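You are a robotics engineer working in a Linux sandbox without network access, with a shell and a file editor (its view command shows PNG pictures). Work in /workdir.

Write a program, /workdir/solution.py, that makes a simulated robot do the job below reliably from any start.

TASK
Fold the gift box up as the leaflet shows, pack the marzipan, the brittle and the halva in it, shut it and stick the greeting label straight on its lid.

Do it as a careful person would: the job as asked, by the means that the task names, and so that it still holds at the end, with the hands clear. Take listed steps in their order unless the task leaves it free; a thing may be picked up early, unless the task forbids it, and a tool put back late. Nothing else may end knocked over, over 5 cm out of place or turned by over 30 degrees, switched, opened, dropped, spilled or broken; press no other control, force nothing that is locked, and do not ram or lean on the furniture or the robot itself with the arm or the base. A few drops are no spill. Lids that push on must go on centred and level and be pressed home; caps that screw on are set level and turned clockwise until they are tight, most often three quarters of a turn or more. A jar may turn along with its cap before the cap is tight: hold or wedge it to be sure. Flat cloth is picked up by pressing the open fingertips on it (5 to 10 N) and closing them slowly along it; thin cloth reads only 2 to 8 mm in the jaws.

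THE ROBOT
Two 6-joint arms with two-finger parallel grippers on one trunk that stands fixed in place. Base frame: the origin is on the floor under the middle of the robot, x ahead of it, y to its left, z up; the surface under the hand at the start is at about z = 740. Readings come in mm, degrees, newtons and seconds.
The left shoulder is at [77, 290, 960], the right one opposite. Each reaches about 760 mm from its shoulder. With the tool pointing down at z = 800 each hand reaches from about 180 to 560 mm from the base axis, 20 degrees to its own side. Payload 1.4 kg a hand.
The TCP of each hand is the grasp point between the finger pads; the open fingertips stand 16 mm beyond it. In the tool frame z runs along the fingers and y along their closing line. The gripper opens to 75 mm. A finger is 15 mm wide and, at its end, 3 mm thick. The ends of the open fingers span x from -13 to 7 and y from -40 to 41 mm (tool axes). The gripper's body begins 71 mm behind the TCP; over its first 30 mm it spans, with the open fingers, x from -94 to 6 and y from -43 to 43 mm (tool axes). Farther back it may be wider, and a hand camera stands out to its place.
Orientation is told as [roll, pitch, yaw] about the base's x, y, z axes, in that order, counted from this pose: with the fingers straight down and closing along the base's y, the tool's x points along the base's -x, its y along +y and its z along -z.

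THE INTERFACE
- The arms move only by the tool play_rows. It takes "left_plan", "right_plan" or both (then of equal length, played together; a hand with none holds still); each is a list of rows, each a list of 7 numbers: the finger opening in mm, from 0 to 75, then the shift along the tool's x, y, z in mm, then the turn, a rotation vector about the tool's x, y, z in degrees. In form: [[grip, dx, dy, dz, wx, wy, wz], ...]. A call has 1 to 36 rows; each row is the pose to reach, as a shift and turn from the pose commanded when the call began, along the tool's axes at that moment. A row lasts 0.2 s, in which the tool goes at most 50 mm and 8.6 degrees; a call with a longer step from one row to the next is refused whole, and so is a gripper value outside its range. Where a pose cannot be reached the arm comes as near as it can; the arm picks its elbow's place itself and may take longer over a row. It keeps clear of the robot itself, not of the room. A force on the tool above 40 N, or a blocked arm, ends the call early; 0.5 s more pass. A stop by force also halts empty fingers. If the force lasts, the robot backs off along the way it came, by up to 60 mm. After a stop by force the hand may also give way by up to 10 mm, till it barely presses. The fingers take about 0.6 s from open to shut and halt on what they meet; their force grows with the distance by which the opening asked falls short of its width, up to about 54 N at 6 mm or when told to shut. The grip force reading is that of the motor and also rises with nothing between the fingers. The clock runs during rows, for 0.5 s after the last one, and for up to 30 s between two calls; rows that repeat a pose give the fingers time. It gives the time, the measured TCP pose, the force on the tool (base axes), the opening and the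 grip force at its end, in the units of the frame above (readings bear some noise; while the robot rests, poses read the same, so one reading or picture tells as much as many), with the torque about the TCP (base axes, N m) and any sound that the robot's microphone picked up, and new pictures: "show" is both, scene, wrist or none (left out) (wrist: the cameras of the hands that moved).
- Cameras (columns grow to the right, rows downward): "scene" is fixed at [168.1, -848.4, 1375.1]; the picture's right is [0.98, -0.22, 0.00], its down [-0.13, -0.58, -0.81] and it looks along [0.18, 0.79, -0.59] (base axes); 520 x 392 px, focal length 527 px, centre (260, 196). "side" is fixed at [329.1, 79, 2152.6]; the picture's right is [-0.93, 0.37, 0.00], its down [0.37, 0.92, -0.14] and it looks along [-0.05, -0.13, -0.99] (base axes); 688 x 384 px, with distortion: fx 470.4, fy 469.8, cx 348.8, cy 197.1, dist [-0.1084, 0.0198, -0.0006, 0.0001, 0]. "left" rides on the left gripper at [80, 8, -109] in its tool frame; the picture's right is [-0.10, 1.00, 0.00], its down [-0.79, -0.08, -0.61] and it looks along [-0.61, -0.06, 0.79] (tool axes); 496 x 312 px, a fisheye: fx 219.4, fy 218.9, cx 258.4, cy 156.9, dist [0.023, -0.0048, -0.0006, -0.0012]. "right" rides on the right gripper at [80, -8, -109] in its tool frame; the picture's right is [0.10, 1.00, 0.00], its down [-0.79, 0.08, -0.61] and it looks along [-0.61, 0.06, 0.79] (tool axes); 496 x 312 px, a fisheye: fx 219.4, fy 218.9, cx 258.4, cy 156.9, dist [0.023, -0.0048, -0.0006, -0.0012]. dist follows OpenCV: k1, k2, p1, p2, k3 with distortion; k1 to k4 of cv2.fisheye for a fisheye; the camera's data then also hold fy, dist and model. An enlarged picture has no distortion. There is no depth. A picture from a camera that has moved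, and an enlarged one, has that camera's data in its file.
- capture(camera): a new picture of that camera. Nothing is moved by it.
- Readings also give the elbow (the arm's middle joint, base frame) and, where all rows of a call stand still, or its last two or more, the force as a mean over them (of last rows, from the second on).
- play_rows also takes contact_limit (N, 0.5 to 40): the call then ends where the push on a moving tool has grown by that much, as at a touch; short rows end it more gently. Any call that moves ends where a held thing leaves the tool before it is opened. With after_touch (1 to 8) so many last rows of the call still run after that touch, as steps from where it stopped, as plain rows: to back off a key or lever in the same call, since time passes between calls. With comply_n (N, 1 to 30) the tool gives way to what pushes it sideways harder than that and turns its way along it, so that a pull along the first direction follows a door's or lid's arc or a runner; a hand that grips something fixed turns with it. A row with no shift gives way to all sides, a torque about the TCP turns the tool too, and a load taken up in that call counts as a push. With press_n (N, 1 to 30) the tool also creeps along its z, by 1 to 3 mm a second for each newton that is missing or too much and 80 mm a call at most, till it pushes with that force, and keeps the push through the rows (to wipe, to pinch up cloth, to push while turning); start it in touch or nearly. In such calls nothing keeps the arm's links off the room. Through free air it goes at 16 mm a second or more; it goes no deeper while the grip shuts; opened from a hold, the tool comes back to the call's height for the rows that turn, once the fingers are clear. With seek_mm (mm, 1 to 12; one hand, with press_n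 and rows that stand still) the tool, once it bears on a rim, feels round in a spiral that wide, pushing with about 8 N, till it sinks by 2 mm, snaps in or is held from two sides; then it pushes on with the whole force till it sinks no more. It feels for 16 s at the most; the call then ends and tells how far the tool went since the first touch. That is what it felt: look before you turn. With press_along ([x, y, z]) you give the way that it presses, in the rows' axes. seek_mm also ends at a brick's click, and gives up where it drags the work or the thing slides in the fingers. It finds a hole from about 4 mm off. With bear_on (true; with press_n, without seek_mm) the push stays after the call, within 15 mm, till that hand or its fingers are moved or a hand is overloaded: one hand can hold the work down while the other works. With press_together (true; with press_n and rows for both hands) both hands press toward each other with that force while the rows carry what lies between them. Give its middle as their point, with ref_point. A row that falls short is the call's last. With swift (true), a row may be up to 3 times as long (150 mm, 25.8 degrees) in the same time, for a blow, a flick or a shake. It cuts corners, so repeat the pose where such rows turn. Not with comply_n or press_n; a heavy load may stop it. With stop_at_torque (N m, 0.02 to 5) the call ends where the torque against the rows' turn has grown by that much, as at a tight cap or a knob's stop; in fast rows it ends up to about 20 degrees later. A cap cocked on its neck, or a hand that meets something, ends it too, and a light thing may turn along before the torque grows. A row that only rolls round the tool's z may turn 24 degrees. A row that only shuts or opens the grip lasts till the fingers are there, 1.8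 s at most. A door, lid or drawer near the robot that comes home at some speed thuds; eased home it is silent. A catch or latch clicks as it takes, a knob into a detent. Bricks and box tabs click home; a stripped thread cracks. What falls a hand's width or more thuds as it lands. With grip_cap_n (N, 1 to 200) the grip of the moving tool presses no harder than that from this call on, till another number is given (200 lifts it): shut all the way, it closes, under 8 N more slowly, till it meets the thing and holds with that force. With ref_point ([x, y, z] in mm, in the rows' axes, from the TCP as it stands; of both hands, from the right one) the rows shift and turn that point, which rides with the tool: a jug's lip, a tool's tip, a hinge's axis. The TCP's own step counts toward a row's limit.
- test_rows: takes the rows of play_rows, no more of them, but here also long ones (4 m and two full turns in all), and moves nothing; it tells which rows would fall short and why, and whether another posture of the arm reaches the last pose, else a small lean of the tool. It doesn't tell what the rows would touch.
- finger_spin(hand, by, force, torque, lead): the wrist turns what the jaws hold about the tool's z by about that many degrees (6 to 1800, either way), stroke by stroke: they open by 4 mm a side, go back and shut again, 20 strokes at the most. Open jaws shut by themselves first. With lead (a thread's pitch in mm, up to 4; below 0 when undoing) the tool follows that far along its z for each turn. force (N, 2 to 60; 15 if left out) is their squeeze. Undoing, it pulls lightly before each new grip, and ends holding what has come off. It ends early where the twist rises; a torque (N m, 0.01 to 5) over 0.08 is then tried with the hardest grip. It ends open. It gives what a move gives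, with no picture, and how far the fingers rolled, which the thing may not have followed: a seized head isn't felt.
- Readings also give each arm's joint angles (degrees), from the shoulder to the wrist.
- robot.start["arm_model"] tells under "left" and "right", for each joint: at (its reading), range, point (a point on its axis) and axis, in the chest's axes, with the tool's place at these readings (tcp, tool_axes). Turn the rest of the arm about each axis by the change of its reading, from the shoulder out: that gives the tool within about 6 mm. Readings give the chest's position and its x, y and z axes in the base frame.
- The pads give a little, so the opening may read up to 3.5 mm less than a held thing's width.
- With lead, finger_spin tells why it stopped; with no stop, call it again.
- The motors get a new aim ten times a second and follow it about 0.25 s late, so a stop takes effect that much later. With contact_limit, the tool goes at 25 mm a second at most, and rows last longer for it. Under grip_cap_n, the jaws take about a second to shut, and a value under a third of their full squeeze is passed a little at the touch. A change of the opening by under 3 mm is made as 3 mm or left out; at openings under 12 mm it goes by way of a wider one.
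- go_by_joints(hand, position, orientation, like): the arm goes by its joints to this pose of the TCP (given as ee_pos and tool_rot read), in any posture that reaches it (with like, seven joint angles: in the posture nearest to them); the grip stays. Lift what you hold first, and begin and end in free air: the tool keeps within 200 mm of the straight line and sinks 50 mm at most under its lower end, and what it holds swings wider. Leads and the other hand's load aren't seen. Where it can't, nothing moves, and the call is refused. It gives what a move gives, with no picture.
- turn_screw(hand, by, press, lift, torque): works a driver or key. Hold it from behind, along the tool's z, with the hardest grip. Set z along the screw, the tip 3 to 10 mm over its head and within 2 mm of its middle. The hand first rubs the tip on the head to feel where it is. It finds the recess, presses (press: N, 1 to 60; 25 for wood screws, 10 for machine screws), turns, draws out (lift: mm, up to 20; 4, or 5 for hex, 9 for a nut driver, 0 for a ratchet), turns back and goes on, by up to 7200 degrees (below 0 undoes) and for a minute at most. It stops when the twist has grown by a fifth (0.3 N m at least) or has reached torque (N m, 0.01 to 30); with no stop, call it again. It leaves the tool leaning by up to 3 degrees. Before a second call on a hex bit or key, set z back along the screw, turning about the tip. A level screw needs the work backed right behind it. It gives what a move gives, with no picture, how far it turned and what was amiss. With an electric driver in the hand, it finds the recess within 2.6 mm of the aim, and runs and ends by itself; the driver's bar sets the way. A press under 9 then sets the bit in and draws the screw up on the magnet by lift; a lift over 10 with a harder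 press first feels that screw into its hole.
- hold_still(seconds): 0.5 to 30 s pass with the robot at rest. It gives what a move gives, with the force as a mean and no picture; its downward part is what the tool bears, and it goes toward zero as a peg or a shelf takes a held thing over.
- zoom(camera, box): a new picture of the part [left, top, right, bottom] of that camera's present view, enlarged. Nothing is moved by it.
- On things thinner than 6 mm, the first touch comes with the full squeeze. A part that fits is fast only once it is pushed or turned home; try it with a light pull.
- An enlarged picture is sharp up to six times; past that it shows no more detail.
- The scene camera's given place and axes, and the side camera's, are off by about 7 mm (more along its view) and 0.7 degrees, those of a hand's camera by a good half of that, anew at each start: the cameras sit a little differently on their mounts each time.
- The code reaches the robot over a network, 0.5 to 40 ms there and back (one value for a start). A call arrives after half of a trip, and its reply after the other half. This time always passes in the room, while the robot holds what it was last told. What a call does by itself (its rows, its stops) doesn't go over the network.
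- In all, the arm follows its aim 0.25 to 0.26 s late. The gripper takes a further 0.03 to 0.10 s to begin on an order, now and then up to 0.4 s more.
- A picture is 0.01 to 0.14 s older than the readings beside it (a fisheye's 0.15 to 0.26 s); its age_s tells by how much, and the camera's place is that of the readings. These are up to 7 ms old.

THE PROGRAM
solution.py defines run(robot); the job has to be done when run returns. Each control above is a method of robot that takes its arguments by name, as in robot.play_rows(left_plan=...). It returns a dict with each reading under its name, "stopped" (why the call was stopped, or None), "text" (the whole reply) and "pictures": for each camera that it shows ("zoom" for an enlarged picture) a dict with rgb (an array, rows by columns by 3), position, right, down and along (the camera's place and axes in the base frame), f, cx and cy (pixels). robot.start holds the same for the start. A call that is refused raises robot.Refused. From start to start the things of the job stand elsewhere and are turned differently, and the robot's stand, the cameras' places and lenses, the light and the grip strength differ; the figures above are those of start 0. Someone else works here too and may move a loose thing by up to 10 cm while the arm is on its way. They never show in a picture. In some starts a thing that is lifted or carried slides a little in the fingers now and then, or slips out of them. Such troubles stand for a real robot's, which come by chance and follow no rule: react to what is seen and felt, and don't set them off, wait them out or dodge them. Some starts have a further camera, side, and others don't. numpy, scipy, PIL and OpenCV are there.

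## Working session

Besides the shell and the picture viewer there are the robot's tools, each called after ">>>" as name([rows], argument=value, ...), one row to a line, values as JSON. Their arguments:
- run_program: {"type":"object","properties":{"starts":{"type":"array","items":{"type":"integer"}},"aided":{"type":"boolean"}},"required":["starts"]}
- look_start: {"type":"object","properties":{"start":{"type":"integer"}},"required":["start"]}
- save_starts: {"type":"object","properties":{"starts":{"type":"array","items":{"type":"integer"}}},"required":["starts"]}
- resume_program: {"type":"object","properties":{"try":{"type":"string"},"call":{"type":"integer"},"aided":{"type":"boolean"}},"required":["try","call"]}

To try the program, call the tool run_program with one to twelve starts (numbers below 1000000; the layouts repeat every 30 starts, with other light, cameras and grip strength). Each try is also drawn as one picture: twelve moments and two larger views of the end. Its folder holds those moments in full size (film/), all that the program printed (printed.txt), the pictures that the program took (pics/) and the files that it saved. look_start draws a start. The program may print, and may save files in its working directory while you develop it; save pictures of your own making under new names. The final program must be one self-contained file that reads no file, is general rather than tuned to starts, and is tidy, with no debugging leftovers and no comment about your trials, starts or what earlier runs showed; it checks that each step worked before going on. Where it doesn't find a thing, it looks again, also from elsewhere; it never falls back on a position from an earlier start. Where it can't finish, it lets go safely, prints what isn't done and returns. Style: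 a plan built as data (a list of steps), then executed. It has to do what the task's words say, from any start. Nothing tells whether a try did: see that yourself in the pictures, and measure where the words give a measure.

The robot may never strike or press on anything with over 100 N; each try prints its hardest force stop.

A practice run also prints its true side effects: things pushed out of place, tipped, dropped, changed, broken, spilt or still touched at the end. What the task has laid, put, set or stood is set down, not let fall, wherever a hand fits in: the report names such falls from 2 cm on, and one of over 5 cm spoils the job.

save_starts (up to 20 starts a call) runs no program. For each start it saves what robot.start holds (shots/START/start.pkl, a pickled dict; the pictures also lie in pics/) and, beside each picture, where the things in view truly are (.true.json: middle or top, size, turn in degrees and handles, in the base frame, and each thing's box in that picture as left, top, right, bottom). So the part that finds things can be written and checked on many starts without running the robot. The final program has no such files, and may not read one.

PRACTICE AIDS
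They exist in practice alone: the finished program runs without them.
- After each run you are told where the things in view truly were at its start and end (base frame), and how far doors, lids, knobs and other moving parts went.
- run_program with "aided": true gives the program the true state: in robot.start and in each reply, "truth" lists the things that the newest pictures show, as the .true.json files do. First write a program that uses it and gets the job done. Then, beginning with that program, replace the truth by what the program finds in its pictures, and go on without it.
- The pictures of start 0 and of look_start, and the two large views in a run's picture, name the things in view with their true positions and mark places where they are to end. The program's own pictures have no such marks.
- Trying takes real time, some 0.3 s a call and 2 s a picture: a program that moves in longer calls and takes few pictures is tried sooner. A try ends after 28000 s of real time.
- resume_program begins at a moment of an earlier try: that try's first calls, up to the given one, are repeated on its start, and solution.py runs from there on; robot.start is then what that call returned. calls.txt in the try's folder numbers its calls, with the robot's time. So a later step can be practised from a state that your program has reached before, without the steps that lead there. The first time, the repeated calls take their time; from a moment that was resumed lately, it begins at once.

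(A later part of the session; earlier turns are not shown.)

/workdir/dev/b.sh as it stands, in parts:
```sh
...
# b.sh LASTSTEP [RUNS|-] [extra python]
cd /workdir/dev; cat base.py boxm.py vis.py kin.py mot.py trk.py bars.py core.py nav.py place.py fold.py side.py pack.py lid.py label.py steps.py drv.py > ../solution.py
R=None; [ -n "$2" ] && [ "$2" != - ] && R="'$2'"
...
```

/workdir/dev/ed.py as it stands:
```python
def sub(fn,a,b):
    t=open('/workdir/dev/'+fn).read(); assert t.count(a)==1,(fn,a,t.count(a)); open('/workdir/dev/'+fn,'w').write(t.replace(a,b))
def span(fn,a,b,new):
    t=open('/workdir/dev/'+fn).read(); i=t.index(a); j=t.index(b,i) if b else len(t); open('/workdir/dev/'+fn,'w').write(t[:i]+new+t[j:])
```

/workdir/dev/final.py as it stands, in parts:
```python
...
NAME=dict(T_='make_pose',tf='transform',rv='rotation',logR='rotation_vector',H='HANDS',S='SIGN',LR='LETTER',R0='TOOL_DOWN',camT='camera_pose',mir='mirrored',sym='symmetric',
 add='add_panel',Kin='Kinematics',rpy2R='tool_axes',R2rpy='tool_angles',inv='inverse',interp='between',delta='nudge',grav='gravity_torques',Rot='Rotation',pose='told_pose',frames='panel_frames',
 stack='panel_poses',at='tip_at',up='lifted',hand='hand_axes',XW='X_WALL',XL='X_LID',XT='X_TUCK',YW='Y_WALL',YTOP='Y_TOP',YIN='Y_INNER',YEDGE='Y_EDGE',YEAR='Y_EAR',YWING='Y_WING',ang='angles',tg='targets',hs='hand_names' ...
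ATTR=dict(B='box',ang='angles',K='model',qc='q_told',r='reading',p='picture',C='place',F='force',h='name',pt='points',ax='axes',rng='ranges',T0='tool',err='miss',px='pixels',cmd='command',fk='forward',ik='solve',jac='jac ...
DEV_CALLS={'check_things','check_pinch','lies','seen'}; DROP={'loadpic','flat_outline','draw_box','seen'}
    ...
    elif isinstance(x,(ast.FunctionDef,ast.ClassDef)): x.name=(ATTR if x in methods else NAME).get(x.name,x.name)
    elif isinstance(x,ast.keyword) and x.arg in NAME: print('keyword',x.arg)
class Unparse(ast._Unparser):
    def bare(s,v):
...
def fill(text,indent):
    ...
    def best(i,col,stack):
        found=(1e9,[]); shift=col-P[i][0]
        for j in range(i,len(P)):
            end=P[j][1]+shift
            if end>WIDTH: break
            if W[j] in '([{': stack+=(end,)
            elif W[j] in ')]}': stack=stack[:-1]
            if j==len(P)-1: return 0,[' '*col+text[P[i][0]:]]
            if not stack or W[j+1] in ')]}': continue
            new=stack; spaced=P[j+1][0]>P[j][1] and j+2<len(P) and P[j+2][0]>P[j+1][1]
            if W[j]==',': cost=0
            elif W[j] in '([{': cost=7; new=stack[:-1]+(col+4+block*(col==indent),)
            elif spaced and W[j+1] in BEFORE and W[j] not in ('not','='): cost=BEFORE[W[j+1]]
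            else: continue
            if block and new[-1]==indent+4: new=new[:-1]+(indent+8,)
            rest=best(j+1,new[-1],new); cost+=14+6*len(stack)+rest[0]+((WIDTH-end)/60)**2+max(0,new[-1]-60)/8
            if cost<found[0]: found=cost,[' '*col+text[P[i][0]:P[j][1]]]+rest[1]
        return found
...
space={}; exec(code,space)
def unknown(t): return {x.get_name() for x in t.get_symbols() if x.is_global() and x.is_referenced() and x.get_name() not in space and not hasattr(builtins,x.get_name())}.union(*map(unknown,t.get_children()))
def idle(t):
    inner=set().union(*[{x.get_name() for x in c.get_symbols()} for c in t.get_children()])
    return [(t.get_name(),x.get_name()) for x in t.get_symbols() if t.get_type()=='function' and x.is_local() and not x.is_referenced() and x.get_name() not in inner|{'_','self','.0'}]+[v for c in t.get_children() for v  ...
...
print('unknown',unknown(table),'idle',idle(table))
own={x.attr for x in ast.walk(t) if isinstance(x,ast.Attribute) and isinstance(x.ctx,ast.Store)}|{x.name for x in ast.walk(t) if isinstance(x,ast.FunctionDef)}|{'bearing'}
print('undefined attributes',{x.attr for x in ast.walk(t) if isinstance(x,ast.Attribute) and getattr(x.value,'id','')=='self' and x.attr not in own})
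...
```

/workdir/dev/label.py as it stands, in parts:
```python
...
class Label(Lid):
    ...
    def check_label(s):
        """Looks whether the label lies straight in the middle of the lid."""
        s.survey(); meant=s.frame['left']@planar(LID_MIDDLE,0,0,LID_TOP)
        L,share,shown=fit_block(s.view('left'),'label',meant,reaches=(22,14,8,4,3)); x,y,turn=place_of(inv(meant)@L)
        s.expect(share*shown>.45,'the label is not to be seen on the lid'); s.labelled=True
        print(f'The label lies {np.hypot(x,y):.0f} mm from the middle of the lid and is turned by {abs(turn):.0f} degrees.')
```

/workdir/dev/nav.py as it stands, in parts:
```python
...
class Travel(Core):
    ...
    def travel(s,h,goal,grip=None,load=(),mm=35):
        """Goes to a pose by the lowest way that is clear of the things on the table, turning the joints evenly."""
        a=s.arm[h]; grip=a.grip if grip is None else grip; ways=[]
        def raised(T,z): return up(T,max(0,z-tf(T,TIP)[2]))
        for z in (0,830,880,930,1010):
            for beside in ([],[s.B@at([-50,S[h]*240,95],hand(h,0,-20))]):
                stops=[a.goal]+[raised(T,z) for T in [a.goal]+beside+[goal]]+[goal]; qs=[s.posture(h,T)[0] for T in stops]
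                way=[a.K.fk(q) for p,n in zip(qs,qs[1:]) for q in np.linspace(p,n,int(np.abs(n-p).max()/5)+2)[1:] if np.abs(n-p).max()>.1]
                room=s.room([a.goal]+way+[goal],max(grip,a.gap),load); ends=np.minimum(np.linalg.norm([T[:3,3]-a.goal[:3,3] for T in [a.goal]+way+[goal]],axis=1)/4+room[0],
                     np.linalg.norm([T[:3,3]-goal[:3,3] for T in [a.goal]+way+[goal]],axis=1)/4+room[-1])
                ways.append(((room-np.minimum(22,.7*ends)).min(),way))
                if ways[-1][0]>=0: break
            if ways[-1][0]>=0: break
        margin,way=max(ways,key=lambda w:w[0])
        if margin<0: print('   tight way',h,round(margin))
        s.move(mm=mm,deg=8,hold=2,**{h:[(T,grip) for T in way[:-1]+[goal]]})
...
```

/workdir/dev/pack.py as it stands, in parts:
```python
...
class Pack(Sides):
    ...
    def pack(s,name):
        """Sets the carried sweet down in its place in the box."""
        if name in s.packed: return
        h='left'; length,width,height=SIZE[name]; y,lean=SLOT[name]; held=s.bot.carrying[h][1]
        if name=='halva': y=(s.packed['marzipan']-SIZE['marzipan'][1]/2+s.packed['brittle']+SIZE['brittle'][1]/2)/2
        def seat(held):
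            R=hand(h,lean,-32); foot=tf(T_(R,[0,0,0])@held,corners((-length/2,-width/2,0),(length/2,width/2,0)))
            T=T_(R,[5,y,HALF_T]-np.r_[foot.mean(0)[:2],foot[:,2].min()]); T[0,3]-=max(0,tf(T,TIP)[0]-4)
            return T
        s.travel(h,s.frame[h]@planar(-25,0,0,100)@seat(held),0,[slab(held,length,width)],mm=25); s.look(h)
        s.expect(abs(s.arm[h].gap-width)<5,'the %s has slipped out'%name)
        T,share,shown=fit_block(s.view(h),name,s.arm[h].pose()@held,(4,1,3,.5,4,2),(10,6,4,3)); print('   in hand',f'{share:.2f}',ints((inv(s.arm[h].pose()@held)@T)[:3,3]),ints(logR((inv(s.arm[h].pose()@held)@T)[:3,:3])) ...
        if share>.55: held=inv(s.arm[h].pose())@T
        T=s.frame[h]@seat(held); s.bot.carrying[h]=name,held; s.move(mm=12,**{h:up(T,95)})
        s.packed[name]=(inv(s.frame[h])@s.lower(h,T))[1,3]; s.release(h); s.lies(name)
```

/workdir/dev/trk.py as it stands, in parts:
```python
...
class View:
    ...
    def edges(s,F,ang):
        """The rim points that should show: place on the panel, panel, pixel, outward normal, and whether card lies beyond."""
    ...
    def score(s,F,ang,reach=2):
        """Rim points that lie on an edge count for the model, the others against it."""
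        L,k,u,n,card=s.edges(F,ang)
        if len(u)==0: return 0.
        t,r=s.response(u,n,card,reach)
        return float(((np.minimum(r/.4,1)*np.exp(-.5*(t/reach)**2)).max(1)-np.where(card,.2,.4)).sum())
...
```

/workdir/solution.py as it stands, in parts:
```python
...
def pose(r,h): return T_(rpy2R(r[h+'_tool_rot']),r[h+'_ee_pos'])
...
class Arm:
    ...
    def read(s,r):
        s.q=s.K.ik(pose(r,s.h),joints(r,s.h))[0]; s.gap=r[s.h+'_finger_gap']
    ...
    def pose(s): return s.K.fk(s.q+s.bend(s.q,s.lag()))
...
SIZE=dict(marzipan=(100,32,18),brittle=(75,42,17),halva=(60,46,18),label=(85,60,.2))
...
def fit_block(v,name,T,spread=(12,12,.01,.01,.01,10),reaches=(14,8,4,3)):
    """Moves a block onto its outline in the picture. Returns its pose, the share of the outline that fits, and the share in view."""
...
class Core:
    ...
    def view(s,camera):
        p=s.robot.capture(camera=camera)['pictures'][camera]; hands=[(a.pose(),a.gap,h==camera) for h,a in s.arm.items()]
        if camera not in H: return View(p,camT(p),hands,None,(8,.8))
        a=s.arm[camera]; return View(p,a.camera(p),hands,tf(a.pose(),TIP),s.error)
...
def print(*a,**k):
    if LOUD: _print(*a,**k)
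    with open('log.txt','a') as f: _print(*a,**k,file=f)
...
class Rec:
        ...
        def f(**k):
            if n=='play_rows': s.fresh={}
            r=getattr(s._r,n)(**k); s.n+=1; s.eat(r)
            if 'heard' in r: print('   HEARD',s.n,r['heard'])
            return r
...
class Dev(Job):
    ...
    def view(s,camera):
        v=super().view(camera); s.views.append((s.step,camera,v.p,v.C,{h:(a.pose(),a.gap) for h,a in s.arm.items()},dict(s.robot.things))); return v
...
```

```bash
cd /workdir/dev; sed -i "s/ik='solve'/ik='joints_for'/" final.py; python3 final.py && sed -n 1,45p ../solution.py && sed -n '/^class Sides/,/def hold_side_wall/p' ../solution.py; sed -n '/^def build_plan/,$p' ../solution.py
```

```text
keyword piv
keyword hand
long: print(f'The label lies {np.hypot(x, y):.0f} mm from the middle of the lid and is
unknown {'p', 'side', 'r', 'y', 'a', 'n', 'x', 'z', 'b'} idle [('robust_fit', 'eps'), ('rims', 'name'), ('panel_poses', 'F'), ('hand_parts', 'gap'), ('edges', 'angles'), ('score', 'L'), ('score', 'k'), ('misses', 'F'), ('cuboid_edges', 'n'), ('cuboid_edges', 'm'), ('find_label', 'light'), ('find_label', 'mean'), ('aim', 'grip'), ('stroke', 't'), ('calibrate', 'y'), ('calibrate', 'dx'), ('calibrate', 'dy'), ('calibrate', 'z'), ('calibrate', 'turn'), ('slab', 'width'), ('travel', 'raised'), ('travel', 'margin'), ('hunt', 'k'), ('rectangle', 'width'), ('pads', 'way'), ('pads', 'pad'), ('prise_back_ears', 'p'), ('drag_blank', 'pull'), ('way', 'swerve'), ('haul', 'grip'), ('haul', 'walls'), ('prise_front_ear', 'edge'), ('lift_side', 'edge'), ('spot', 'v'), ('finger_room', 'width'), ('finger_room', 'x'), ('finger_room', 'y'), ('pack', 'height'), ('pack', 'shown'), ('fold_tuck', 'grip')]
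undefined attributes set()
missing steps []
2779 lines 135175 chars
"""Folds the gift box, packs the three sweets, shuts the lid and sticks the greeting label on it.

The job is a list of stages (build_plan). Each stage names its steps and tells from what was seen, felt or heard
whether it is done. Job.work carries out the first stage that is not done; after a setback it clears the hands, looks
at the box afresh and tries again.

The box is followed by fitting a hinged model of the blank to the pictures of the hands' cameras. The flat blank also
serves to calibrate the soft arms. Folded card springs back, so each crease is bent well past square and held.

Units are mm, degrees, newtons and seconds. Poses are 4 x 4 matrices. The box frame lies in the middle of the box's
base, with x toward the lid, y to the left and z up. h names a hand.
"""
import re
from collections import Counter, namedtuple
from functools import lru_cache, partial
from itertools import product

import cv2
import numpy as np
from scipy.spatial.transform import Rotation


# ----------------------------------------------------------------------------------------------------------------------
# Poses and pictures
# ----------------------------------------------------------------------------------------------------------------------


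class Trouble(Exception):
    """A step did not go as planned."""


TOOL_DOWN = np.diag([-1.0, 1.0, -1.0])


def tool_axes(r):
    """The tool's axes for a reading of roll, pitch and yaw."""
    return Rotation.from_euler('xyz', r, degrees=True).as_matrix() @ TOOL_DOWN


def tool_angles(R):
    """The roll, pitch and yaw of the tool's axes."""
    return Rotation.from_matrix(R @ TOOL_DOWN.T).as_euler('xyz', degrees=True)


def rotation(v):
class Sides(Fold):
    """Rolling the side flaps over the ears and locking their tabs."""

    def lift_side(self, h):
        """Prises up a side flap's edge, then takes hold of it and raises the flap, while the other hand pins the base.
        """

        def pad(u, z, f=0, fz=0, lean=14, pitch=0, gap=40):
            return (tip_at([-8, SIGN[h] * u, z], hand_axes(h, lean, pitch), [1, SIGN[h] * gap / 2, 15]), gap,
                    [0, -SIGN[h] * f, -fz])

        def edge(a, f, below=1):
            lean, pitch = (np.interp(a, (16, 34, 52, 66), row) for row in ((14, 19, 28, 34), (0, 0, -10, -20)))
            rise, out = (Y_EDGE - ROOT) * np.array(sincos(a))
            return pad(ROOT - 2 + out - (below - 1) * lean / 55, floor + rise - below, f, 0, lean, pitch)

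        def grip(outer, gap=0, f=0, r=34):
            lean = np.interp(outer, (0, 30), (20, 0))
            out, high = (ROOT - Y_WALL) * np.array(sincos(outer)[::-1]) + r * np.array(sincos(lean))
            return pad(Y_WALL + out + 2 + gap / 8, high, f, 0, lean, -25, gap)

        if h in self.holding:
            self.let_go(h)
            self.home(h)
        if OTHER[h] not in self.holding:
            self.hold(OTHER[h], (-7, -SIGN[h] * 42, HALF_T), Rz(-SIGN[h] * 12) @ hand_axes(OTHER[h], 26, 0, 90), 16, 56)
        _, out, high = np.abs(transform(panel_frames(self.angles)['inner' + LETTER[h]], [0, SIGN[h] * Y_EDGE, 0]))
        if high > 42:
            start = self.angles['outer' + LETTER[h]]
            out = max(out, Y_WALL + 68 * sincos(start)[1]) + 14
            self.aim(50, **{h: [pad(out, z, 0, 0, 0, -25, 50)[0] for z in (170, high + 25)]})
            self.follow({h: [pad(out, 68 * sincos(start)[0] + 30, 0, 0, 0, -25, 50), grip(start, 30)]})
        else:
            start = 0
            self.aim(40, **{h: [pad(240, 110)[0], pad(240, 30)[0]]})
            self.follow({h: [pad(240, 12), pad(240, -1.5), pad(240, -1.5, 0, 4)]}, hold=1)
            floor = max(-3, transform(inverse(self.frame[h]) @ self.arm[h].pose(), [1, SIGN[h] * 20, 15])[2])
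            self.expect(floor < 8, 'the finger does not get down beside the flap')
            way = [pad(Y_EDGE - 2, floor, f, fz)
                   for f, fz in ((0, 4), (7, 4), (7, 4), (7, 0))] + [edge(a, 7.5 - a / 14) for a in range(8, 63, 9)]
            self.follow({h: way + way[-1:] * 8
                         + [pad(ROOT + 58, floor + 45, 0, 0, 22, -5), pad(240, floor + 25), pad(240, floor + 3)]}, mm=6)
            self.follow({h: [edge(a, 2.5, 14) for a in range(16, 67, 10)]
                         + [pad(ROOT + 17, 34, 1, 0, 32, -25, 36), pad(ROOT + 15, 32, 1, 0, 26, -25, 26)]}, mm=6)
            self.wait(1)
        self.follow({h: [grip(start, 14), grip(start)]}, hold=2, kw=dict(grip_cap_n=10))
        self.gripping('the side flap', h)
        self.follow({h: [grip(a, 0, a / 40, 34 - a / 18) for a in np.linspace(start, 90, 7)[1:]]})
        self.wait(3)
        rose = np.linalg.norm(self.bot.miss(h)) < 20 and self.arm[h].gap > 0.8
        self.follow({h: [grip(70), grip(52), grip(52, 36), grip(52, 36), (lifted(grip(52, 36)[0], 55), 36),
                         pad(205, 135, 0, 0, 10, -25, 20)]}, mm=18, kw=dict(grip_cap_n=200))
        self.expect(rose, 'the side flap did not rise')
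        self.angles.update(side_angles('outer' + LETTER[h], 42, 15))

    def hold_side_wall(self, h):
def build_plan():
    """The whole job as a list of stages, in the leaflet's order."""
    plan = [Stage('find the blank', lambda job: job.calibrated, {}, [('find_blank',), ('calibrate',)]),
            Stage('find the sweets and the label', lambda job: job.label is not None, {}, [('find_things',)]),
            Stage('fold the back wall up', folded(*HANDS, back=60, front=14), dict(back=(0, 100), earBL=(
                0, 60), earBR=(0, 60)), [('drag_blank',), ('prise_back_ears',), ('raise_back',), ('crease_back',)]),
            Stage('fold the front wall up', lambda job: 'front' in job.creased,
                  dict(front=(0, 100), earFL=(-33, 50), earFR=(-33, 50)),
                  [('lift_front',), ('raise_front',), ('flatten_front_ears',), ('crease_front',)])]
    for h in ('right', 'left'):
        for wall, word in (('F', 'front'), ('B', 'back')):
            ear = 'ear' + wall + LETTER[h]
            plan.append(Stage(f'fold the {h} {word} ear in', folded(h, **{ear: 62}), {ear: (0, 100)},
                              [('fetch_box',), ('crease_ear', h, wall)]))
    for h, before, steady in (('right', [], ('hold_back_wall', 'left')),
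                              ('left', [('hold_side_wall', 'right')], ('hold_side_wall', 'right'))):
        outer = 'outer' + LETTER[h]
        plan.append(Stage(f'lift the {h} side flap', folded(h, **{outer: 33}), {outer: (0, 90)},
                          [('slide_box', h, 372, 420), *before, ('lift_side', h)]))
        plan.append(Stage(f'roll the {h} side over the ears', lambda job, h=h: h in job.locked, {outer: (0, 90)},
                          [steady, ('roll_side', h), ('lock_side', h)]))
    for name in SWEETS:
        first = [('slide_box', 'lid', 372, 385)] * (name == SWEETS[0])
        plan.append(Stage(f'pack the {name}', lambda job, name=name: name in job.packed, {},
                          [*first, ('park', 'right'), ('pick', name), ('pack', name)]))
    for h in ('right', 'left'):
        wing = 'wing' + LETTER[h]
        plan.append(Stage(f'fold the {h} wing of the lid in', lambda job, wing=wing: wing in job.creased,
                          {wing: (0, 110)}, [('hold_tuck', OTHER[h]), ('crease_wing', h)]))
    return plan + [Stage('fold the tuck flap', folded(tuck=45, lid=30), dict(tuck=(0, 100)),
                         [('hold_tuck', 'right'), ('pin_box', 'left'), ('fold_tuck', 'right')]),
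                   Stage('shut the lid', folded(lid=84), dict(lid=(-10, 92), tuck=(0, 100)),
                         [('pin_box', 'left'), ('lower_lid', 'right'), ('press_lid', 'right')]),
                   Stage('lay the label on the lid', lambda job: job.laid, {}, [('take_label',), ('stick_label',)]),
                   Stage('press the label on', lambda job: job.labelled, {}, [('smooth_label',), ('check_label',)])]


# How often a stage is tried.
TRIES = 4

# Besides a step's own checks: what fitting a model to a useless picture may end in.
SETBACKS = Trouble, ArithmeticError, ValueError, LookupError, cv2.error


class Job(Label):
    """Carries out a plan."""

    def withdraw(self):
        """Lets go of the card and draws both hands back the way that their fingers came."""
        self.holding = set()
        queue = sorted(HANDS, key=lambda h: -self.arm[h].goal[2, 3])
        for h in queue:
            a = self.arm[h]
            clear = lifted(back_off(a.goal, 60), 10)
            try:
                if self.laden(h):
                    self.move(**{h: lifted(a.goal, max(0, (850 if h == 'left' else 900) - transform(a.goal, TIP)[2]))})
                elif transform(a.goal, TIP)[2] < 900:
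                    gap = max(a.grip, min(OPEN, a.gap + 20) * (a.gap > 1))
                    self.move(kw=dict(grip_cap_n=200), **{
                        h: [(a.goal, gap)] * 3 + [back_off(a.goal, 15), clear, planar(0, SIGN[h] * 25, 0, 45) @ clear]})
            except Trouble:
                if len(queue) < 5:
                    queue.append(h)

    def perform(self, name, *args):
        """Carries out one step."""
        getattr(self, name)(*args)

    def attempt(self, stage, steps):
        """Carries out steps. After a setback it clears the hands and looks at the box afresh."""
        try:
            for step in steps:
                self.perform(*step)
        except SETBACKS + (self.robot.Refused,) as trouble:
            print(f'{stage.name}: {trouble}')
            self.perform('recover', stage.hinges)

    def recover(self, hinges):
        """Clears the hands and finds out afresh, from one viewpoint after another, how the box lies."""
        for rise in (0, 60, -30):
            try:
                self.check_load()
                self.withdraw()
                for h in HANDS if self.calibrated else ():
                    self.travel(h, lifted(self.home_pose(h), rise), None if self.laden(h) else OPEN)
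                    if self.arm[h].lost:
                        self.bot.resync(h)
                if self.calibrated:
                    self.look(*HANDS, scan=hinges)
                break
            except SETBACKS + (self.robot.Refused,) as trouble:
                print(f'looking again: {trouble}')
        self.locked |= {h for h in HANDS if 'click' in self.bot.heard and self.angles['outer' + LETTER[h]] > 82
                        and self.angles['top' + LETTER[h]] + self.angles['inner' + LETTER[h]] > 165}

    def work(self, plan):
        """Carries out the first stage that is not done, over and over. Returns the stages that are left undone."""
        tries = Counter()
        while (undone := [stage for stage in plan if not stage.done(self)]) and tries[undone[0].name] < TRIES:
            tries[undone[0].name] += 1
            self.attempt(undone[0], undone[0].steps)
        return undone

    def give_up(self):
        """Sets down what is still carried and draws the hands back."""
        self.attempt(Stage('let go', None, {}, []), [('lay_aside', h) for h in self.bot.carrying] + [('withdraw',)])


def run(robot):
    """Does the job. Where it cannot be finished, it lets go and prints what is left."""
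    job = Job(robot)
    undone = job.work(build_plan())
    if undone:
        job.give_up()
        print('Not done: ' + '; '.join(stage.name for stage in undone) + '.')
```

```bash
cd /workdir/dev; python3 - <<'E'
exec(open('/workdir/dev/ed.py').read())
sub('final.py',"elif W[j] in '([{': cost=7;","elif W[j] in '([{': cost=6+9*(len(stack)-1);")
span('final.py',"def unknown(t):","def idle(t):","""import dis
def unknown(c): return {i.argval for i in dis.get_instructions(c) if i.opname=='LOAD_GLOBAL' and i.argval not in space and not hasattr(builtins,i.argval)}.union(*[unknown(k) for k in c.co_consts if hasattr(k,'co_code')])
""")
span('final.py',"def idle(t):","own={x.attr","""def idle(t): return [(f.name,n) for f in ast.walk(t) if isinstance(f,ast.FunctionDef) for n in ({x.id for x in ast.walk(f) if isinstance(x,ast.Name) and isinstance(x.ctx,ast.Store)}|{a.arg for a in f.args.args})-{x.id for x in ast.walk(f) if isinstance(x,ast.Name) and isinstance(x.ctx,ast.Load)}-{'_','self'}]
t=ast.parse(code); print('unknown',unknown(compile(code,'solution','exec')),'idle',idle(t))
""")
sub('final.py',"    elif isinstance(x,ast.keyword) and x.arg in NAME: print('keyword',x.arg)\n","")
sub('label.py',"print(f'The label lies {np.hypot(x,y):.0f} mm from the middle of the lid and is turned by {abs(turn):.0f} degrees.')","print(f\"The label lies {np.hypot(x,y):.0f} mm from the lid's middle, {abs(turn):.0f} degrees off straight.\")")
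sub('trk.py',"        L,k,u,n,card=s.edges(F,ang)\n        if len(u)==0","        _,_,u,n,card=s.edges(F,ang)\n        if len(u)==0")
sub('pack.py',"length,width,height=SIZE[name]; y,lean","length,width,_=SIZE[name]; y,lean")
sub('pack.py',"T,share,shown=fit_block(s.view(h),name,s.arm[h].pose()@held","T,share,_=fit_block(s.view(h),name,s.arm[h].pose()@held")
sub('nav.py',"margin,way=max(ways,key=lambda w:w[0])\n        if margin<0: print('   tight way',h,round(margin))","way=max(ways,key=lambda w:w[0])[1]\n        if ways[-1][0]<0: print('   tight way',h,round(max(w[0] for w in ways)))")
E
python3 final.py; cp ../solution.py ../final_195.py
```

```text
unknown set() idle []
undefined attributes set()
missing steps []
2790 lines 135465 chars
```

>>> run_program(starts=[94,103,98,109,111,114,90,92,96,102], aided=false)

```text
start 94: the program ran to its end; ended at 1069 s after 460 calls; force stops 0; side effects: none; picture: runs/195_start94/film.png
truly, at the start (base frame, mm): gift box middle [397.0, -82.0, 741.0], turned -120.0 degrees; marzipan middle [347.0, 191.0, 757.0], turned -75.0 degrees; gift box inside top [401.0, -84.0, 743.0], turned -120.0 degrees; brittle middle [425.0, 217.0, 756.0], turned -71.0 degrees; halva middle [503.0, 244.0, 757.0], turned -67.0 degrees; greeting label middle [511.0, -388.0, 815.0], turned -97.0 degrees; gift box right front ear middle [256.0, -141.0, 741.0], turned to -0.0 degrees (shut 90.0, open 0.0); gift box front wall middle [317.0, -35.0, 741.0], turned to 0.0 degrees (shut 90.0, open 0.0); gift box right outer wall middle [332.0, -194.0, 741.0], turned to 0.0 degrees (shut 90.0, open 0.0); gift box right wall top middle [314.0, -224.0, 741.0], turned to 0.0 degrees (shut 90.0, open 0.0); gift box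 right inner wall middle [297.0, -254.0, 741.0], turned to 0.0 degrees (shut 90.0, open 0.0); gift box right back ear middle [415.0, -234.0, 741.0], turned to 0.0 degrees (shut 90.0, open 0.0); gift box back wall middle [478.0, -129.0, 741.0], turned to -0.0 degrees (shut 90.0, open 0.0); gift box left front ear middle [380.0, 70.0, 741.0], turned to -0.0 degrees (shut 90.0, open 0.0); gift box left outer wall middle [463.0, 30.0, 741.0], turned to 0.0 degrees (shut 90.0, open 0.0); gift box left wall top middle [480.0, 60.0, 741.0], turned to 0.0 degrees (shut 90.0, open 0.0)
truly, at the end (base frame, mm): gift box middle [383.0, -61.0, 741.0], turned -83.0 degrees; marzipan middle [378.0, 0.0, 752.0], turned 5.0 degrees; gift box inside top [387.0, -60.0, 743.0], turned -83.0 degrees; brittle middle [390.0, -113.0, 751.0], turned 6.0 degrees; halva middle [383.0, -51.0, 752.0], turned 5.0 degrees; greeting label middle [381.0, -60.0, 804.0], turned -84.0 degrees; gift box left wall top middle [371.0, 34.0, 805.0], turned to 82.0 degrees (shut 90.0, open 0.0); gift box right wall top middle [395.0, -155.0, 805.0], turned to 78.8 degrees (shut 90.0, open 0.0); gift box left lid wing middle [373.0, 26.0, 779.0], turned to 89.2 degrees (shut 90.0, open 0.0); gift box left outer wall middle [371.0, 37.0, 773.0], turned to 89.6 degrees (shut 90.0, open 0.0); gift box left front ear middle [337.0, 29.0, 772.0], turned to 89.5 degrees (shut 90.0, open 0.0); gift box left inner wall middle [372.0, 30.0, 774.0], turned to 97.3 degrees (shut 90.0, open 0.0); gift box right front ear middle [361.0, -159.0, 772.0], turned to 89.6 degrees (shut 90.0, open 0.0); gift box right outer wall middle [395.0, -158.0, 773.0], turned to 89.7 degrees (shut 90.0, open 0.0); gift box right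 lid wing middle [394.0, -143.0, 779.0], turned to 98.6 degrees (shut 90.0, open 0.0); gift box right inner wall middle [394.0, -151.0, 775.0], turned to 100.5 degrees (shut 90.0, open 0.0)
truly, parts that move: gift box right front ear turns from 90 (shut) to 0 (open) degrees: -0 at the start, -38.5 to 150.3 on the way, 89.6 at the end; gift box front wall turns from 90 (shut) to 0 (open) degrees: 0 at the start, 0 to 149.3 on the way, 89.3 at the end; gift box right outer wall turns from 90 (shut) to 0 (open) degrees: 0 at the start, 0 to 90.5 on the way, 89.7 at the end; gift box right wall top turns from 90 (shut) to 0 (open) degrees: 0 at the start, 0 to 92.7 on the way, 78.8 at the end; gift box right inner wall turns from 90 (shut) to 0 (open) degrees: 0 at the start, -1 to 110.1 on the way, 100.5 at the end; gift box right back ear turns from 90 (shut) to 0 (open) degrees: 0 at the start, 0 to 147.1 on the way, 89.6 at the end; gift box back wall turns from 90 (shut) to 0 (open) degrees: -0 at the start, -0 to 138.2 on the way, 91 at the end; gift box left front ear turns from 90 (shut) to 0 (open) degrees: -0 at the start, -37.9 to 146.8 on the way, 89.5 at the end
fold the front wall up: stopped in row 16 (right hand): the arm was blocked; the commanded pose is now the measured one
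The label lies 6 mm from the lid's middle, 1 degrees off straight.

start 103: the program ran to its end; ended at 1009 s after 434 calls; force stops 1, the hardest at 40 N; side effects: none; picture: runs/195_start103/film.png
truly, at the start (base frame, mm): gift box middle [299.0, -137.0, 741.0], turned -62.0 degrees; marzipan middle [285.0, 157.0, 757.0], turned -51.0 degrees; gift box inside top [303.0, -135.0, 743.0], turned -62.0 degrees; brittle middle [345.0, 213.0, 756.0], turned -47.0 degrees; halva middle [405.0, 269.0, 757.0], turned -43.0 degrees; greeting label middle [399.0, -476.0, 815.0], turned -98.0 degrees; gift box front wall middle [218.0, -181.0, 741.0], turned to 0.0 degrees (shut 90.0, open 0.0); gift box back wall middle [381.0, -93.0, 741.0], turned to -0.0 degrees (shut 90.0, open 0.0); gift box right outer wall middle [361.0, -252.0, 741.0], turned to 0.0 degrees (shut 90.0, open 0.0); gift box left back ear middle [322.0, 14.0, 741.0], turned to 0.0 degrees (shut 90.0, open 0.0); sweets board middle [345.0, 213.0, 744.0], turned -47.0 degrees; gift box right front ear middle [277.0, -289.0, 741.0], turned to -0.0 degrees (shut 90.0, open 0.0); gift box right back ear middle [438.0, -202.0, 741.0], turned to 0.0 degrees (shut 90.0, open 0.0); gift box left outer wall middle [238.0, -23.0, 741.0], turned to 0.0 degrees (shut 90.0, open 0.0); gift box right wall top middle [377.0, -283.0, 741.0], turned to 0.0 degrees (shut 90.0, open 0.0); gift box left lid wing middle [410.0, 48.0, 741.0], turned to 0.0 degrees (shut 90.0, open 0.0)
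truly, at the end (base frame, mm): gift box middle [395.0, -77.0, 741.0], turned -77.0 degrees; marzipan middle [384.0, -15.0, 752.0], turned 7.0 degrees; gift box inside top [399.0, -76.0, 743.0], turned -77.0 degrees; brittle middle [405.0, -127.0, 751.0], turned 13.0 degrees; greeting label middle [395.0, -76.0, 804.0], turned -77.0 degrees; gift box left wall top middle [374.0, 16.0, 805.0], turned to 82.4 degrees (shut 90.0, open 0.0); gift box right wall top middle [416.0, -170.0, 805.0], turned to 79.5 degrees (shut 90.0, open 0.0); gift box left lid wing middle [377.0, 8.0, 779.0], turned to 90.3 degrees (shut 90.0, open 0.0); gift box left outer wall middle [374.0, 19.0, 773.0], turned to 89.6 degrees (shut 90.0, open 0.0); gift box left front ear middle [341.0, 9.0, 772.0], turned to 89.5 degrees (shut 90.0, open 0.0); gift box left inner wall middle [375.0, 13.0, 774.0], turned to 96.9 degrees (shut 90.0, open 0.0); gift box right outer wall middle [417.0, -173.0, 773.0], turned to 89.7 degrees (shut 90.0, open 0.0); gift box right front ear middle [382.0, -177.0, 772.0], turned to 89.6 degrees (shut 90.0, open 0.0); gift box right lid wing middle [414.0, -157.0, 779.0], turned to 102.1 degrees (shut 90.0, open 0.0); gift box right inner wall middle [415.0, -166.0, 775.0], turned to 99.8 degrees (shut 90.0, open 0.0); gift box left back ear middle [407.0, 23.0, 771.0], turned to 89.6 degrees (shut 90.0, open 0.0)
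truly, parts that move: gift box front wall turns from 90 (shut) to 0 (open) degrees: 0 at the start, 0 to 146.6 on the way, 89.4 at the end; gift box back wall turns from 90 (shut) to 0 (open) degrees: -0 at the start, -0.1 to 138 on the way, 90.9 at the end; gift box right outer wall turns from 90 (shut) to 0 (open) degrees: 0 at the start, 0 to 90.4 on the way, 89.7 at the end; gift box left back ear turns from 90 (shut) to 0 (open) degrees: 0 at the start, -3 to 145.7 on the way, 89.6 at the end; gift box right front ear turns from 90 (shut) to 0 (open) degrees: -0 at the start, -27.9 to 144.8 on the way, 89.6 at the end; gift box right back ear turns from 90 (shut) to 0 (open) degrees: 0 at the start, 0 to 153.4 on the way, 89.6 at the end; gift box left outer wall turns from 90 (shut) to 0 (open) degrees: 0 at the start, 0 to 90.4 on the way, 89.6 at the end; gift box right wall top turns from 90 (shut) to 0 (open) degrees: 0 at the start, 0 to 91.2 on the way, 79.5 at the end
The label lies 5 mm from the lid's middle, 1 degrees off straight.

start 98: the program ran to its end; ended at 1088 s after 453 calls; force stops 1, the hardest at 40 N; side effects: none; picture: runs/195_start98/film.png
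truly, at the start (base frame, mm): gift box middle [258.0, -8.0, 741.0], turned -86.0 degrees; marzipan middle [607.0, 225.0, 757.0], turned 82.0 degrees; gift box inside top [262.0, -8.0, 743.0], turned -86.0 degrees; brittle middle [525.0, 230.0, 756.0], turned 86.0 degrees; halva middle [443.0, 235.0, 757.0], turned 90.0 degrees; greeting label middle [393.0, -468.0, 815.0], turned -68.0 degrees; gift box right back ear middle [357.0, -125.0, 741.0], turned to 0.0 degrees (shut 90.0, open 0.0); gift box right outer wall middle [266.0, -138.0, 741.0], turned to 0.0 degrees (shut 90.0, open 0.0); gift box right wall top middle [268.0, -173.0, 741.0], turned to 0.0 degrees (shut 90.0, open 0.0); gift box back wall middle [351.0, -3.0, 741.0], turned to -0.0 degrees (shut 90.0, open 0.0); gift box right inner wall middle [270.0, -207.0, 741.0], turned to 0.0 degrees (shut 90.0, open 0.0); gift box right lid wing middle [450.0, -107.0, 741.0], turned to 0.0 degrees (shut 90.0, open 0.0); gift box right front ear middle [174.0, -136.0, 741.0], turned to 0.0 degrees (shut 90.0, open 0.0); gift box lid middle [442.0, 3.0, 741.0], turned to -0.0 degrees (shut 90.0, open 0.0); gift box front wall middle [165.0, -14.0, 741.0], turned to 0.0 degrees (shut 90.0, open 0.0); gift box left back ear middle [342.0, 119.0, 741.0], turned to 0.0 degrees (shut 90.0, open 0.0)
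truly, at the end (base frame, mm): gift box middle [373.0, -26.0, 741.0], turned -83.0 degrees; marzipan middle [362.0, 35.0, 752.0], turned -177.0 degrees; gift box inside top [376.0, -26.0, 743.0], turned -83.0 degrees; brittle middle [381.0, -72.0, 751.0], turned -172.0 degrees; halva middle [374.0, -15.0, 752.0], turned -173.0 degrees; greeting label middle [373.0, -32.0, 804.0], turned -84.0 degrees; gift box left wall top middle [360.0, 68.0, 805.0], turned to 87.7 degrees (shut 90.0, open 0.0); gift box right wall top middle [385.0, -121.0, 805.0], turned to 87.8 degrees (shut 90.0, open 0.0); gift box left front ear middle [326.0, 64.0, 772.0], turned to 89.5 degrees (shut 90.0, open 0.0); gift box left outer wall middle [360.0, 72.0, 773.0], turned to 89.6 degrees (shut 90.0, open 0.0); gift box left lid wing middle [362.0, 58.0, 779.0], turned to 95.7 degrees (shut 90.0, open 0.0); gift box left inner wall middle [361.0, 65.0, 774.0], turned to 91.6 degrees (shut 90.0, open 0.0); gift box right front ear middle [351.0, -125.0, 772.0], turned to 89.5 degrees (shut 90.0, open 0.0); gift box right outer wall middle [385.0, -124.0, 773.0], turned to 89.6 degrees (shut 90.0, open 0.0); gift box right lid wing middle [384.0, -111.0, 779.0], turned to 92.6 degrees (shut 90.0, open 0.0); gift box right inner wall middle [384.0, -117.0, 774.0], turned to 91.5 degrees (shut 90.0, open 0.0)
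truly, parts that move: gift box right back ear turns from 90 (shut) to 0 (open) degrees: 0 at the start, -1.2 to 142.5 on the way, 89.6 at the end; gift box right outer wall turns from 90 (shut) to 0 (open) degrees: 0 at the start, 0 to 90.4 on the way, 89.6 at the end; gift box right wall top turns from 90 (shut) to 0 (open) degrees: 0 at the start, 0 to 90.5 on the way, 87.8 at the end; gift box back wall turns from 90 (shut) to 0 (open) degrees: -0 at the start, -0 to 137.8 on the way, 90.7 at the end; gift box right inner wall turns from 90 (shut) to 0 (open) degrees: 0 at the start, -1.2 to 111.7 on the way, 91.5 at the end; gift box right lid wing turns from 90 (shut) to 0 (open) degrees: 0 at the start, -0.4 to 155.6 on the way, 92.6 at the end; gift box right front ear turns from 90 (shut) to 0 (open) degrees: 0 at the start, -35.7 to 150.6 on the way, 89.5 at the end; gift box lid turns from 90 (shut) to 0 (open) degrees: -0 at the start, -22.9 to 91.5 on the way, 91.5 at the end
The label lies 1 mm from the lid's middle, 1 degrees off straight.

start 109: the program ran to its end; ended at 811 s after 343 calls; force stops 1, the hardest at 40 N; side effects: none; picture: runs/195_start109/film.png
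truly, at the start (base frame, mm): gift box middle [258.0, 31.0, 741.0], turned -86.0 degrees; marzipan middle [436.0, 293.0, 757.0], turned 13.0 degrees; gift box inside top [262.0, 32.0, 743.0], turned -86.0 degrees; brittle middle [412.0, 371.0, 756.0], turned 17.0 degrees; halva middle [388.0, 450.0, 757.0], turned 21.0 degrees; greeting label middle [415.0, -344.0, 815.0], turned -117.0 degrees; gift box right outer wall middle [267.0, -98.0, 741.0], turned to 0.0 degrees (shut 90.0, open 0.0); gift box left inner wall middle [245.0, 230.0, 741.0], turned to 0.0 degrees (shut 90.0, open 0.0); gift box right wall top middle [269.0, -133.0, 741.0], turned to 0.0 degrees (shut 90.0, open 0.0); gift box left wall top middle [247.0, 196.0, 741.0], turned to 0.0 degrees (shut 90.0, open 0.0); gift box left back ear middle [342.0, 160.0, 741.0], turned to 0.0 degrees (shut 90.0, open 0.0); gift box right back ear middle [358.0, -85.0, 741.0], turned to 0.0 degrees (shut 90.0, open 0.0); gift box right front ear middle [175.0, -97.0, 741.0], turned to 0.0 degrees (shut 90.0, open 0.0); gift box left outer wall middle [250.0, 161.0, 741.0], turned to 0.0 degrees (shut 90.0, open 0.0); gift box back wall middle [351.0, 38.0, 741.0], turned to -0.0 degrees (shut 90.0, open 0.0); gift box front wall middle [166.0, 25.0, 741.0], turned to 0.0 degrees (shut 90.0, open 0.0)
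truly, at the end (base frame, mm): gift box middle [367.0, -50.0, 741.0], turned -90.0 degrees; marzipan middle [436.0, 293.0, 757.0], turned 13.0 degrees; gift box inside top [371.0, -50.0, 743.0], turned -90.0 degrees; brittle middle [412.0, 371.0, 756.0], turned 17.0 degrees; halva middle [388.0, 450.0, 757.0], turned 21.0 degrees; greeting label middle [415.0, -344.0, 815.0], turned -117.0 degrees; gift box right lid wing middle [428.0, -160.0, 865.0], turned to -0.5 degrees (shut 90.0, open 0.0); gift box left lid wing middle [427.0, 61.0, 865.0], turned to -0.7 degrees (shut 90.0, open 0.0); gift box right wall top middle [367.0, -145.0, 805.0], turned to 77.9 degrees (shut 90.0, open 0.0); gift box right outer wall middle [367.0, -149.0, 773.0], turned to 89.7 degrees (shut 90.0, open 0.0); gift box right inner wall middle [367.0, -141.0, 775.0], turned to 101.3 degrees (shut 90.0, open 0.0); gift box right front ear middle [334.0, -145.0, 771.0], turned to 89.6 degrees (shut 90.0, open 0.0); gift box tuck flap middle [426.0, -50.0, 952.0], turned to -0.0 degrees (shut 90.0, open 0.0); gift box right back ear middle [401.0, -145.0, 772.0], turned to 89.6 degrees (shut 90.0, open 0.0); gift box left front ear middle [332.0, 48.0, 771.0], turned to 83.1 degrees (shut 90.0, open 0.0); gift box lid middle [427.0, -50.0, 864.0], turned to 0.3 degrees (shut 90.0, open 0.0)
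truly, parts that move: gift box right outer wall turns from 90 (shut) to 0 (open) degrees: 0 at the start, 0 to 90.4 on the way, 89.7 at the end; gift box left inner wall turns from 90 (shut) to 0 (open) degrees: 0 at the start, 0 to 1.3 on the way, 0.5 at the end; gift box right wall top turns from 90 (shut) to 0 (open) degrees: 0 at the start, 0 to 80.3 on the way, 77.9 at the end; gift box left wall top turns from 90 (shut) to 0 (open) degrees: 0 at the start, 0 to 1.1 on the way, 0.4 at the end; gift box left back ear turns from 90 (shut) to 0 (open) degrees: 0 at the start, 0 to 146.7 on the way, 85.7 at the end; gift box right back ear turns from 90 (shut) to 0 (open) degrees: 0 at the start, -2 to 123.5 on the way, 89.6 at the end; gift box right front ear turns from 90 (shut) to 0 (open) degrees: 0 at the start, -14.4 to 154.9 on the way, 89.6 at the end; gift box left outer wall turns from 90 (shut) to 0 (open) degrees: 0 at the start, 0 to 0.4 on the way, 0.1 at the end
lift the left side flap: the side flap is not in the jaws
lift the left side flap: the side flap is not in the jaws
lift the left side flap: the side flap is not in the jaws
lift the left side flap: the side flap is not in the jaws
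Not done: lift the left side flap; roll the left side over the ears; pack the marzipan; pack the brittle; pack the halva; fold the right wing of the lid in; fold the left wing of the lid in; fold the tuck flap; shut the lid; lay the label on the lid; press the label on.

start 111: the program ran to its end; ended at 988 s after 426 calls; force stops 0; side effects: none; picture: runs/195_start111/film.png
truly, at the start (base frame, mm): gift box middle [409.0, 16.0, 741.0], turned -86.0 degrees; marzipan middle [442.0, 343.0, 757.0], turned -70.0 degrees; gift box inside top [413.0, 16.0, 743.0], turned -86.0 degrees; brittle middle [517.0, 377.0, 756.0], turned -66.0 degrees; halva middle [592.0, 410.0, 757.0], turned -62.0 degrees; greeting label middle [570.0, -330.0, 815.0], turned -71.0 degrees; gift box front wall middle [317.0, 9.0, 741.0], turned to 0.0 degrees (shut 90.0, open 0.0); gift box right front ear middle [327.0, -113.0, 741.0], turned to 0.0 degrees (shut 90.0, open 0.0); gift box left front ear middle [309.0, 131.0, 741.0], turned to 0.0 degrees (shut 90.0, open 0.0); gift box right outer wall middle [419.0, -114.0, 741.0], turned to 0.0 degrees (shut 90.0, open 0.0); gift box right wall top middle [422.0, -149.0, 741.0], turned to 0.0 degrees (shut 90.0, open 0.0); gift box left outer wall middle [400.0, 145.0, 741.0], turned to 0.0 degrees (shut 90.0, open 0.0); gift box right inner wall middle [424.0, -183.0, 741.0], turned to 0.0 degrees (shut 90.0, open 0.0); gift box back wall middle [502.0, 23.0, 741.0], turned to -0.0 degrees (shut 90.0, open 0.0); gift box left wall top middle [397.0, 180.0, 741.0], turned to 0.0 degrees (shut 90.0, open 0.0); gift box right back ear middle [510.0, -100.0, 741.0], turned to 0.0 degrees (shut 90.0,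 open 0.0)
truly, at the end (base frame, mm): gift box middle [387.0, -30.0, 741.0], turned -84.0 degrees; marzipan middle [384.0, 25.0, 752.0], turned 5.0 degrees; gift box inside top [391.0, -30.0, 743.0], turned -84.0 degrees; brittle middle [394.0, -81.0, 751.0], turned 5.0 degrees; halva middle [391.0, -23.0, 752.0], turned 6.0 degrees; greeting label middle [385.0, -32.0, 804.0], turned -84.0 degrees; gift box left wall top middle [377.0, 64.0, 805.0], turned to 88.6 degrees (shut 90.0, open 0.0); gift box right wall top middle [397.0, -125.0, 805.0], turned to 79.6 degrees (shut 90.0, open 0.0); gift box left lid wing middle [378.0, 57.0, 779.0], turned to 89.1 degrees (shut 90.0, open 0.0); gift box left front ear middle [343.0, 60.0, 772.0], turned to 89.5 degrees (shut 90.0, open 0.0); gift box left outer wall middle [377.0, 68.0, 773.0], turned to 89.6 degrees (shut 90.0, open 0.0); gift box right front ear middle [363.0, -129.0, 772.0], turned to 89.6 degrees (shut 90.0, open 0.0); gift box right outer wall middle [398.0, -128.0, 773.0], turned to 89.7 degrees (shut 90.0, open 0.0); gift box right lid wing middle [397.0, -116.0, 779.0], turned to 93.3 degrees (shut 90.0, open 0.0); gift box left inner wall middle [377.0, 60.0, 774.0], turned to 90.7 degrees (shut 90.0, open 0.0); gift box right inner wall middle [397.0, -121.0, 775.0], turned to 99.6 degrees (shut 90.0, open 0.0)
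truly, parts that move: gift box front wall turns from 90 (shut) to 0 (open) degrees: 0 at the start, 0 to 147 on the way, 89.4 at the end; gift box right front ear turns from 90 (shut) to 0 (open) degrees: 0 at the start, -29.1 to 145.6 on the way, 89.6 at the end; gift box left front ear turns from 90 (shut) to 0 (open) degrees: 0 at the start, -27.9 to 148.1 on the way, 89.5 at the end; gift box right outer wall turns from 90 (shut) to 0 (open) degrees: 0 at the start, 0 to 90.4 on the way, 89.7 at the end; gift box right wall top turns from 90 (shut) to 0 (open) degrees: 0 at the start, 0 to 90.9 on the way, 79.6 at the end; gift box left outer wall turns from 90 (shut) to 0 (open) degrees: 0 at the start, -0.1 to 90.4 on the way, 89.6 at the end; gift box right inner wall turns from 90 (shut) to 0 (open) degrees: 0 at the start, 0 to 104.1 on the way, 99.6 at the end; gift box back wall turns from 90 (shut) to 0 (open) degrees: -0 at the start, -0 to 138.6 on the way, 91 at the end
The label lies 4 mm from the lid's middle, 1 degrees off straight.

start 114: the program ran to its end; ended at 1046 s after 446 calls; force stops 0; side effects: none; picture: runs/195_start114/film.png
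truly, at the start (base frame, mm): gift box middle [348.0, -42.0, 741.0], turned -106.0 degrees; marzipan middle [378.0, 258.0, 757.0], turned 26.0 degrees; gift box inside top [352.0, -43.0, 743.0], turned -106.0 degrees; brittle middle [337.0, 328.0, 756.0], turned 30.0 degrees; halva middle [296.0, 399.0, 757.0], turned 34.0 degrees; greeting label middle [483.0, -408.0, 815.0], turned -76.0 degrees; gift box right outer wall middle [313.0, -167.0, 741.0], turned to 0.0 degrees (shut 90.0, open 0.0); gift box front wall middle [258.0, -17.0, 741.0], turned to 0.0 degrees (shut 90.0, open 0.0); gift box right front ear middle [226.0, -135.0, 741.0], turned to -0.0 degrees (shut 90.0, open 0.0); gift box right wall top middle [303.0, -201.0, 741.0], turned to 0.0 degrees (shut 90.0, open 0.0); gift box back wall middle [437.0, -67.0, 741.0], turned to -0.0 degrees (shut 90.0, open 0.0); gift box right back ear middle [403.0, -185.0, 741.0], turned to 0.0 degrees (shut 90.0, open 0.0); gift box left front ear middle [292.0, 100.0, 741.0], turned to -0.0 degrees (shut 90.0, open 0.0); gift box right inner wall middle [294.0, -234.0, 741.0], turned to 0.0 degrees (shut 90.0, open 0.0); gift box left inner wall middle [401.0, 150.0, 741.0], turned to 0.0 degrees (shut 90.0, open 0.0); gift box left wall top middle [392.0, 117.0, 741.0], turned to 0.0 degrees (shut 90.0, open 0.0)
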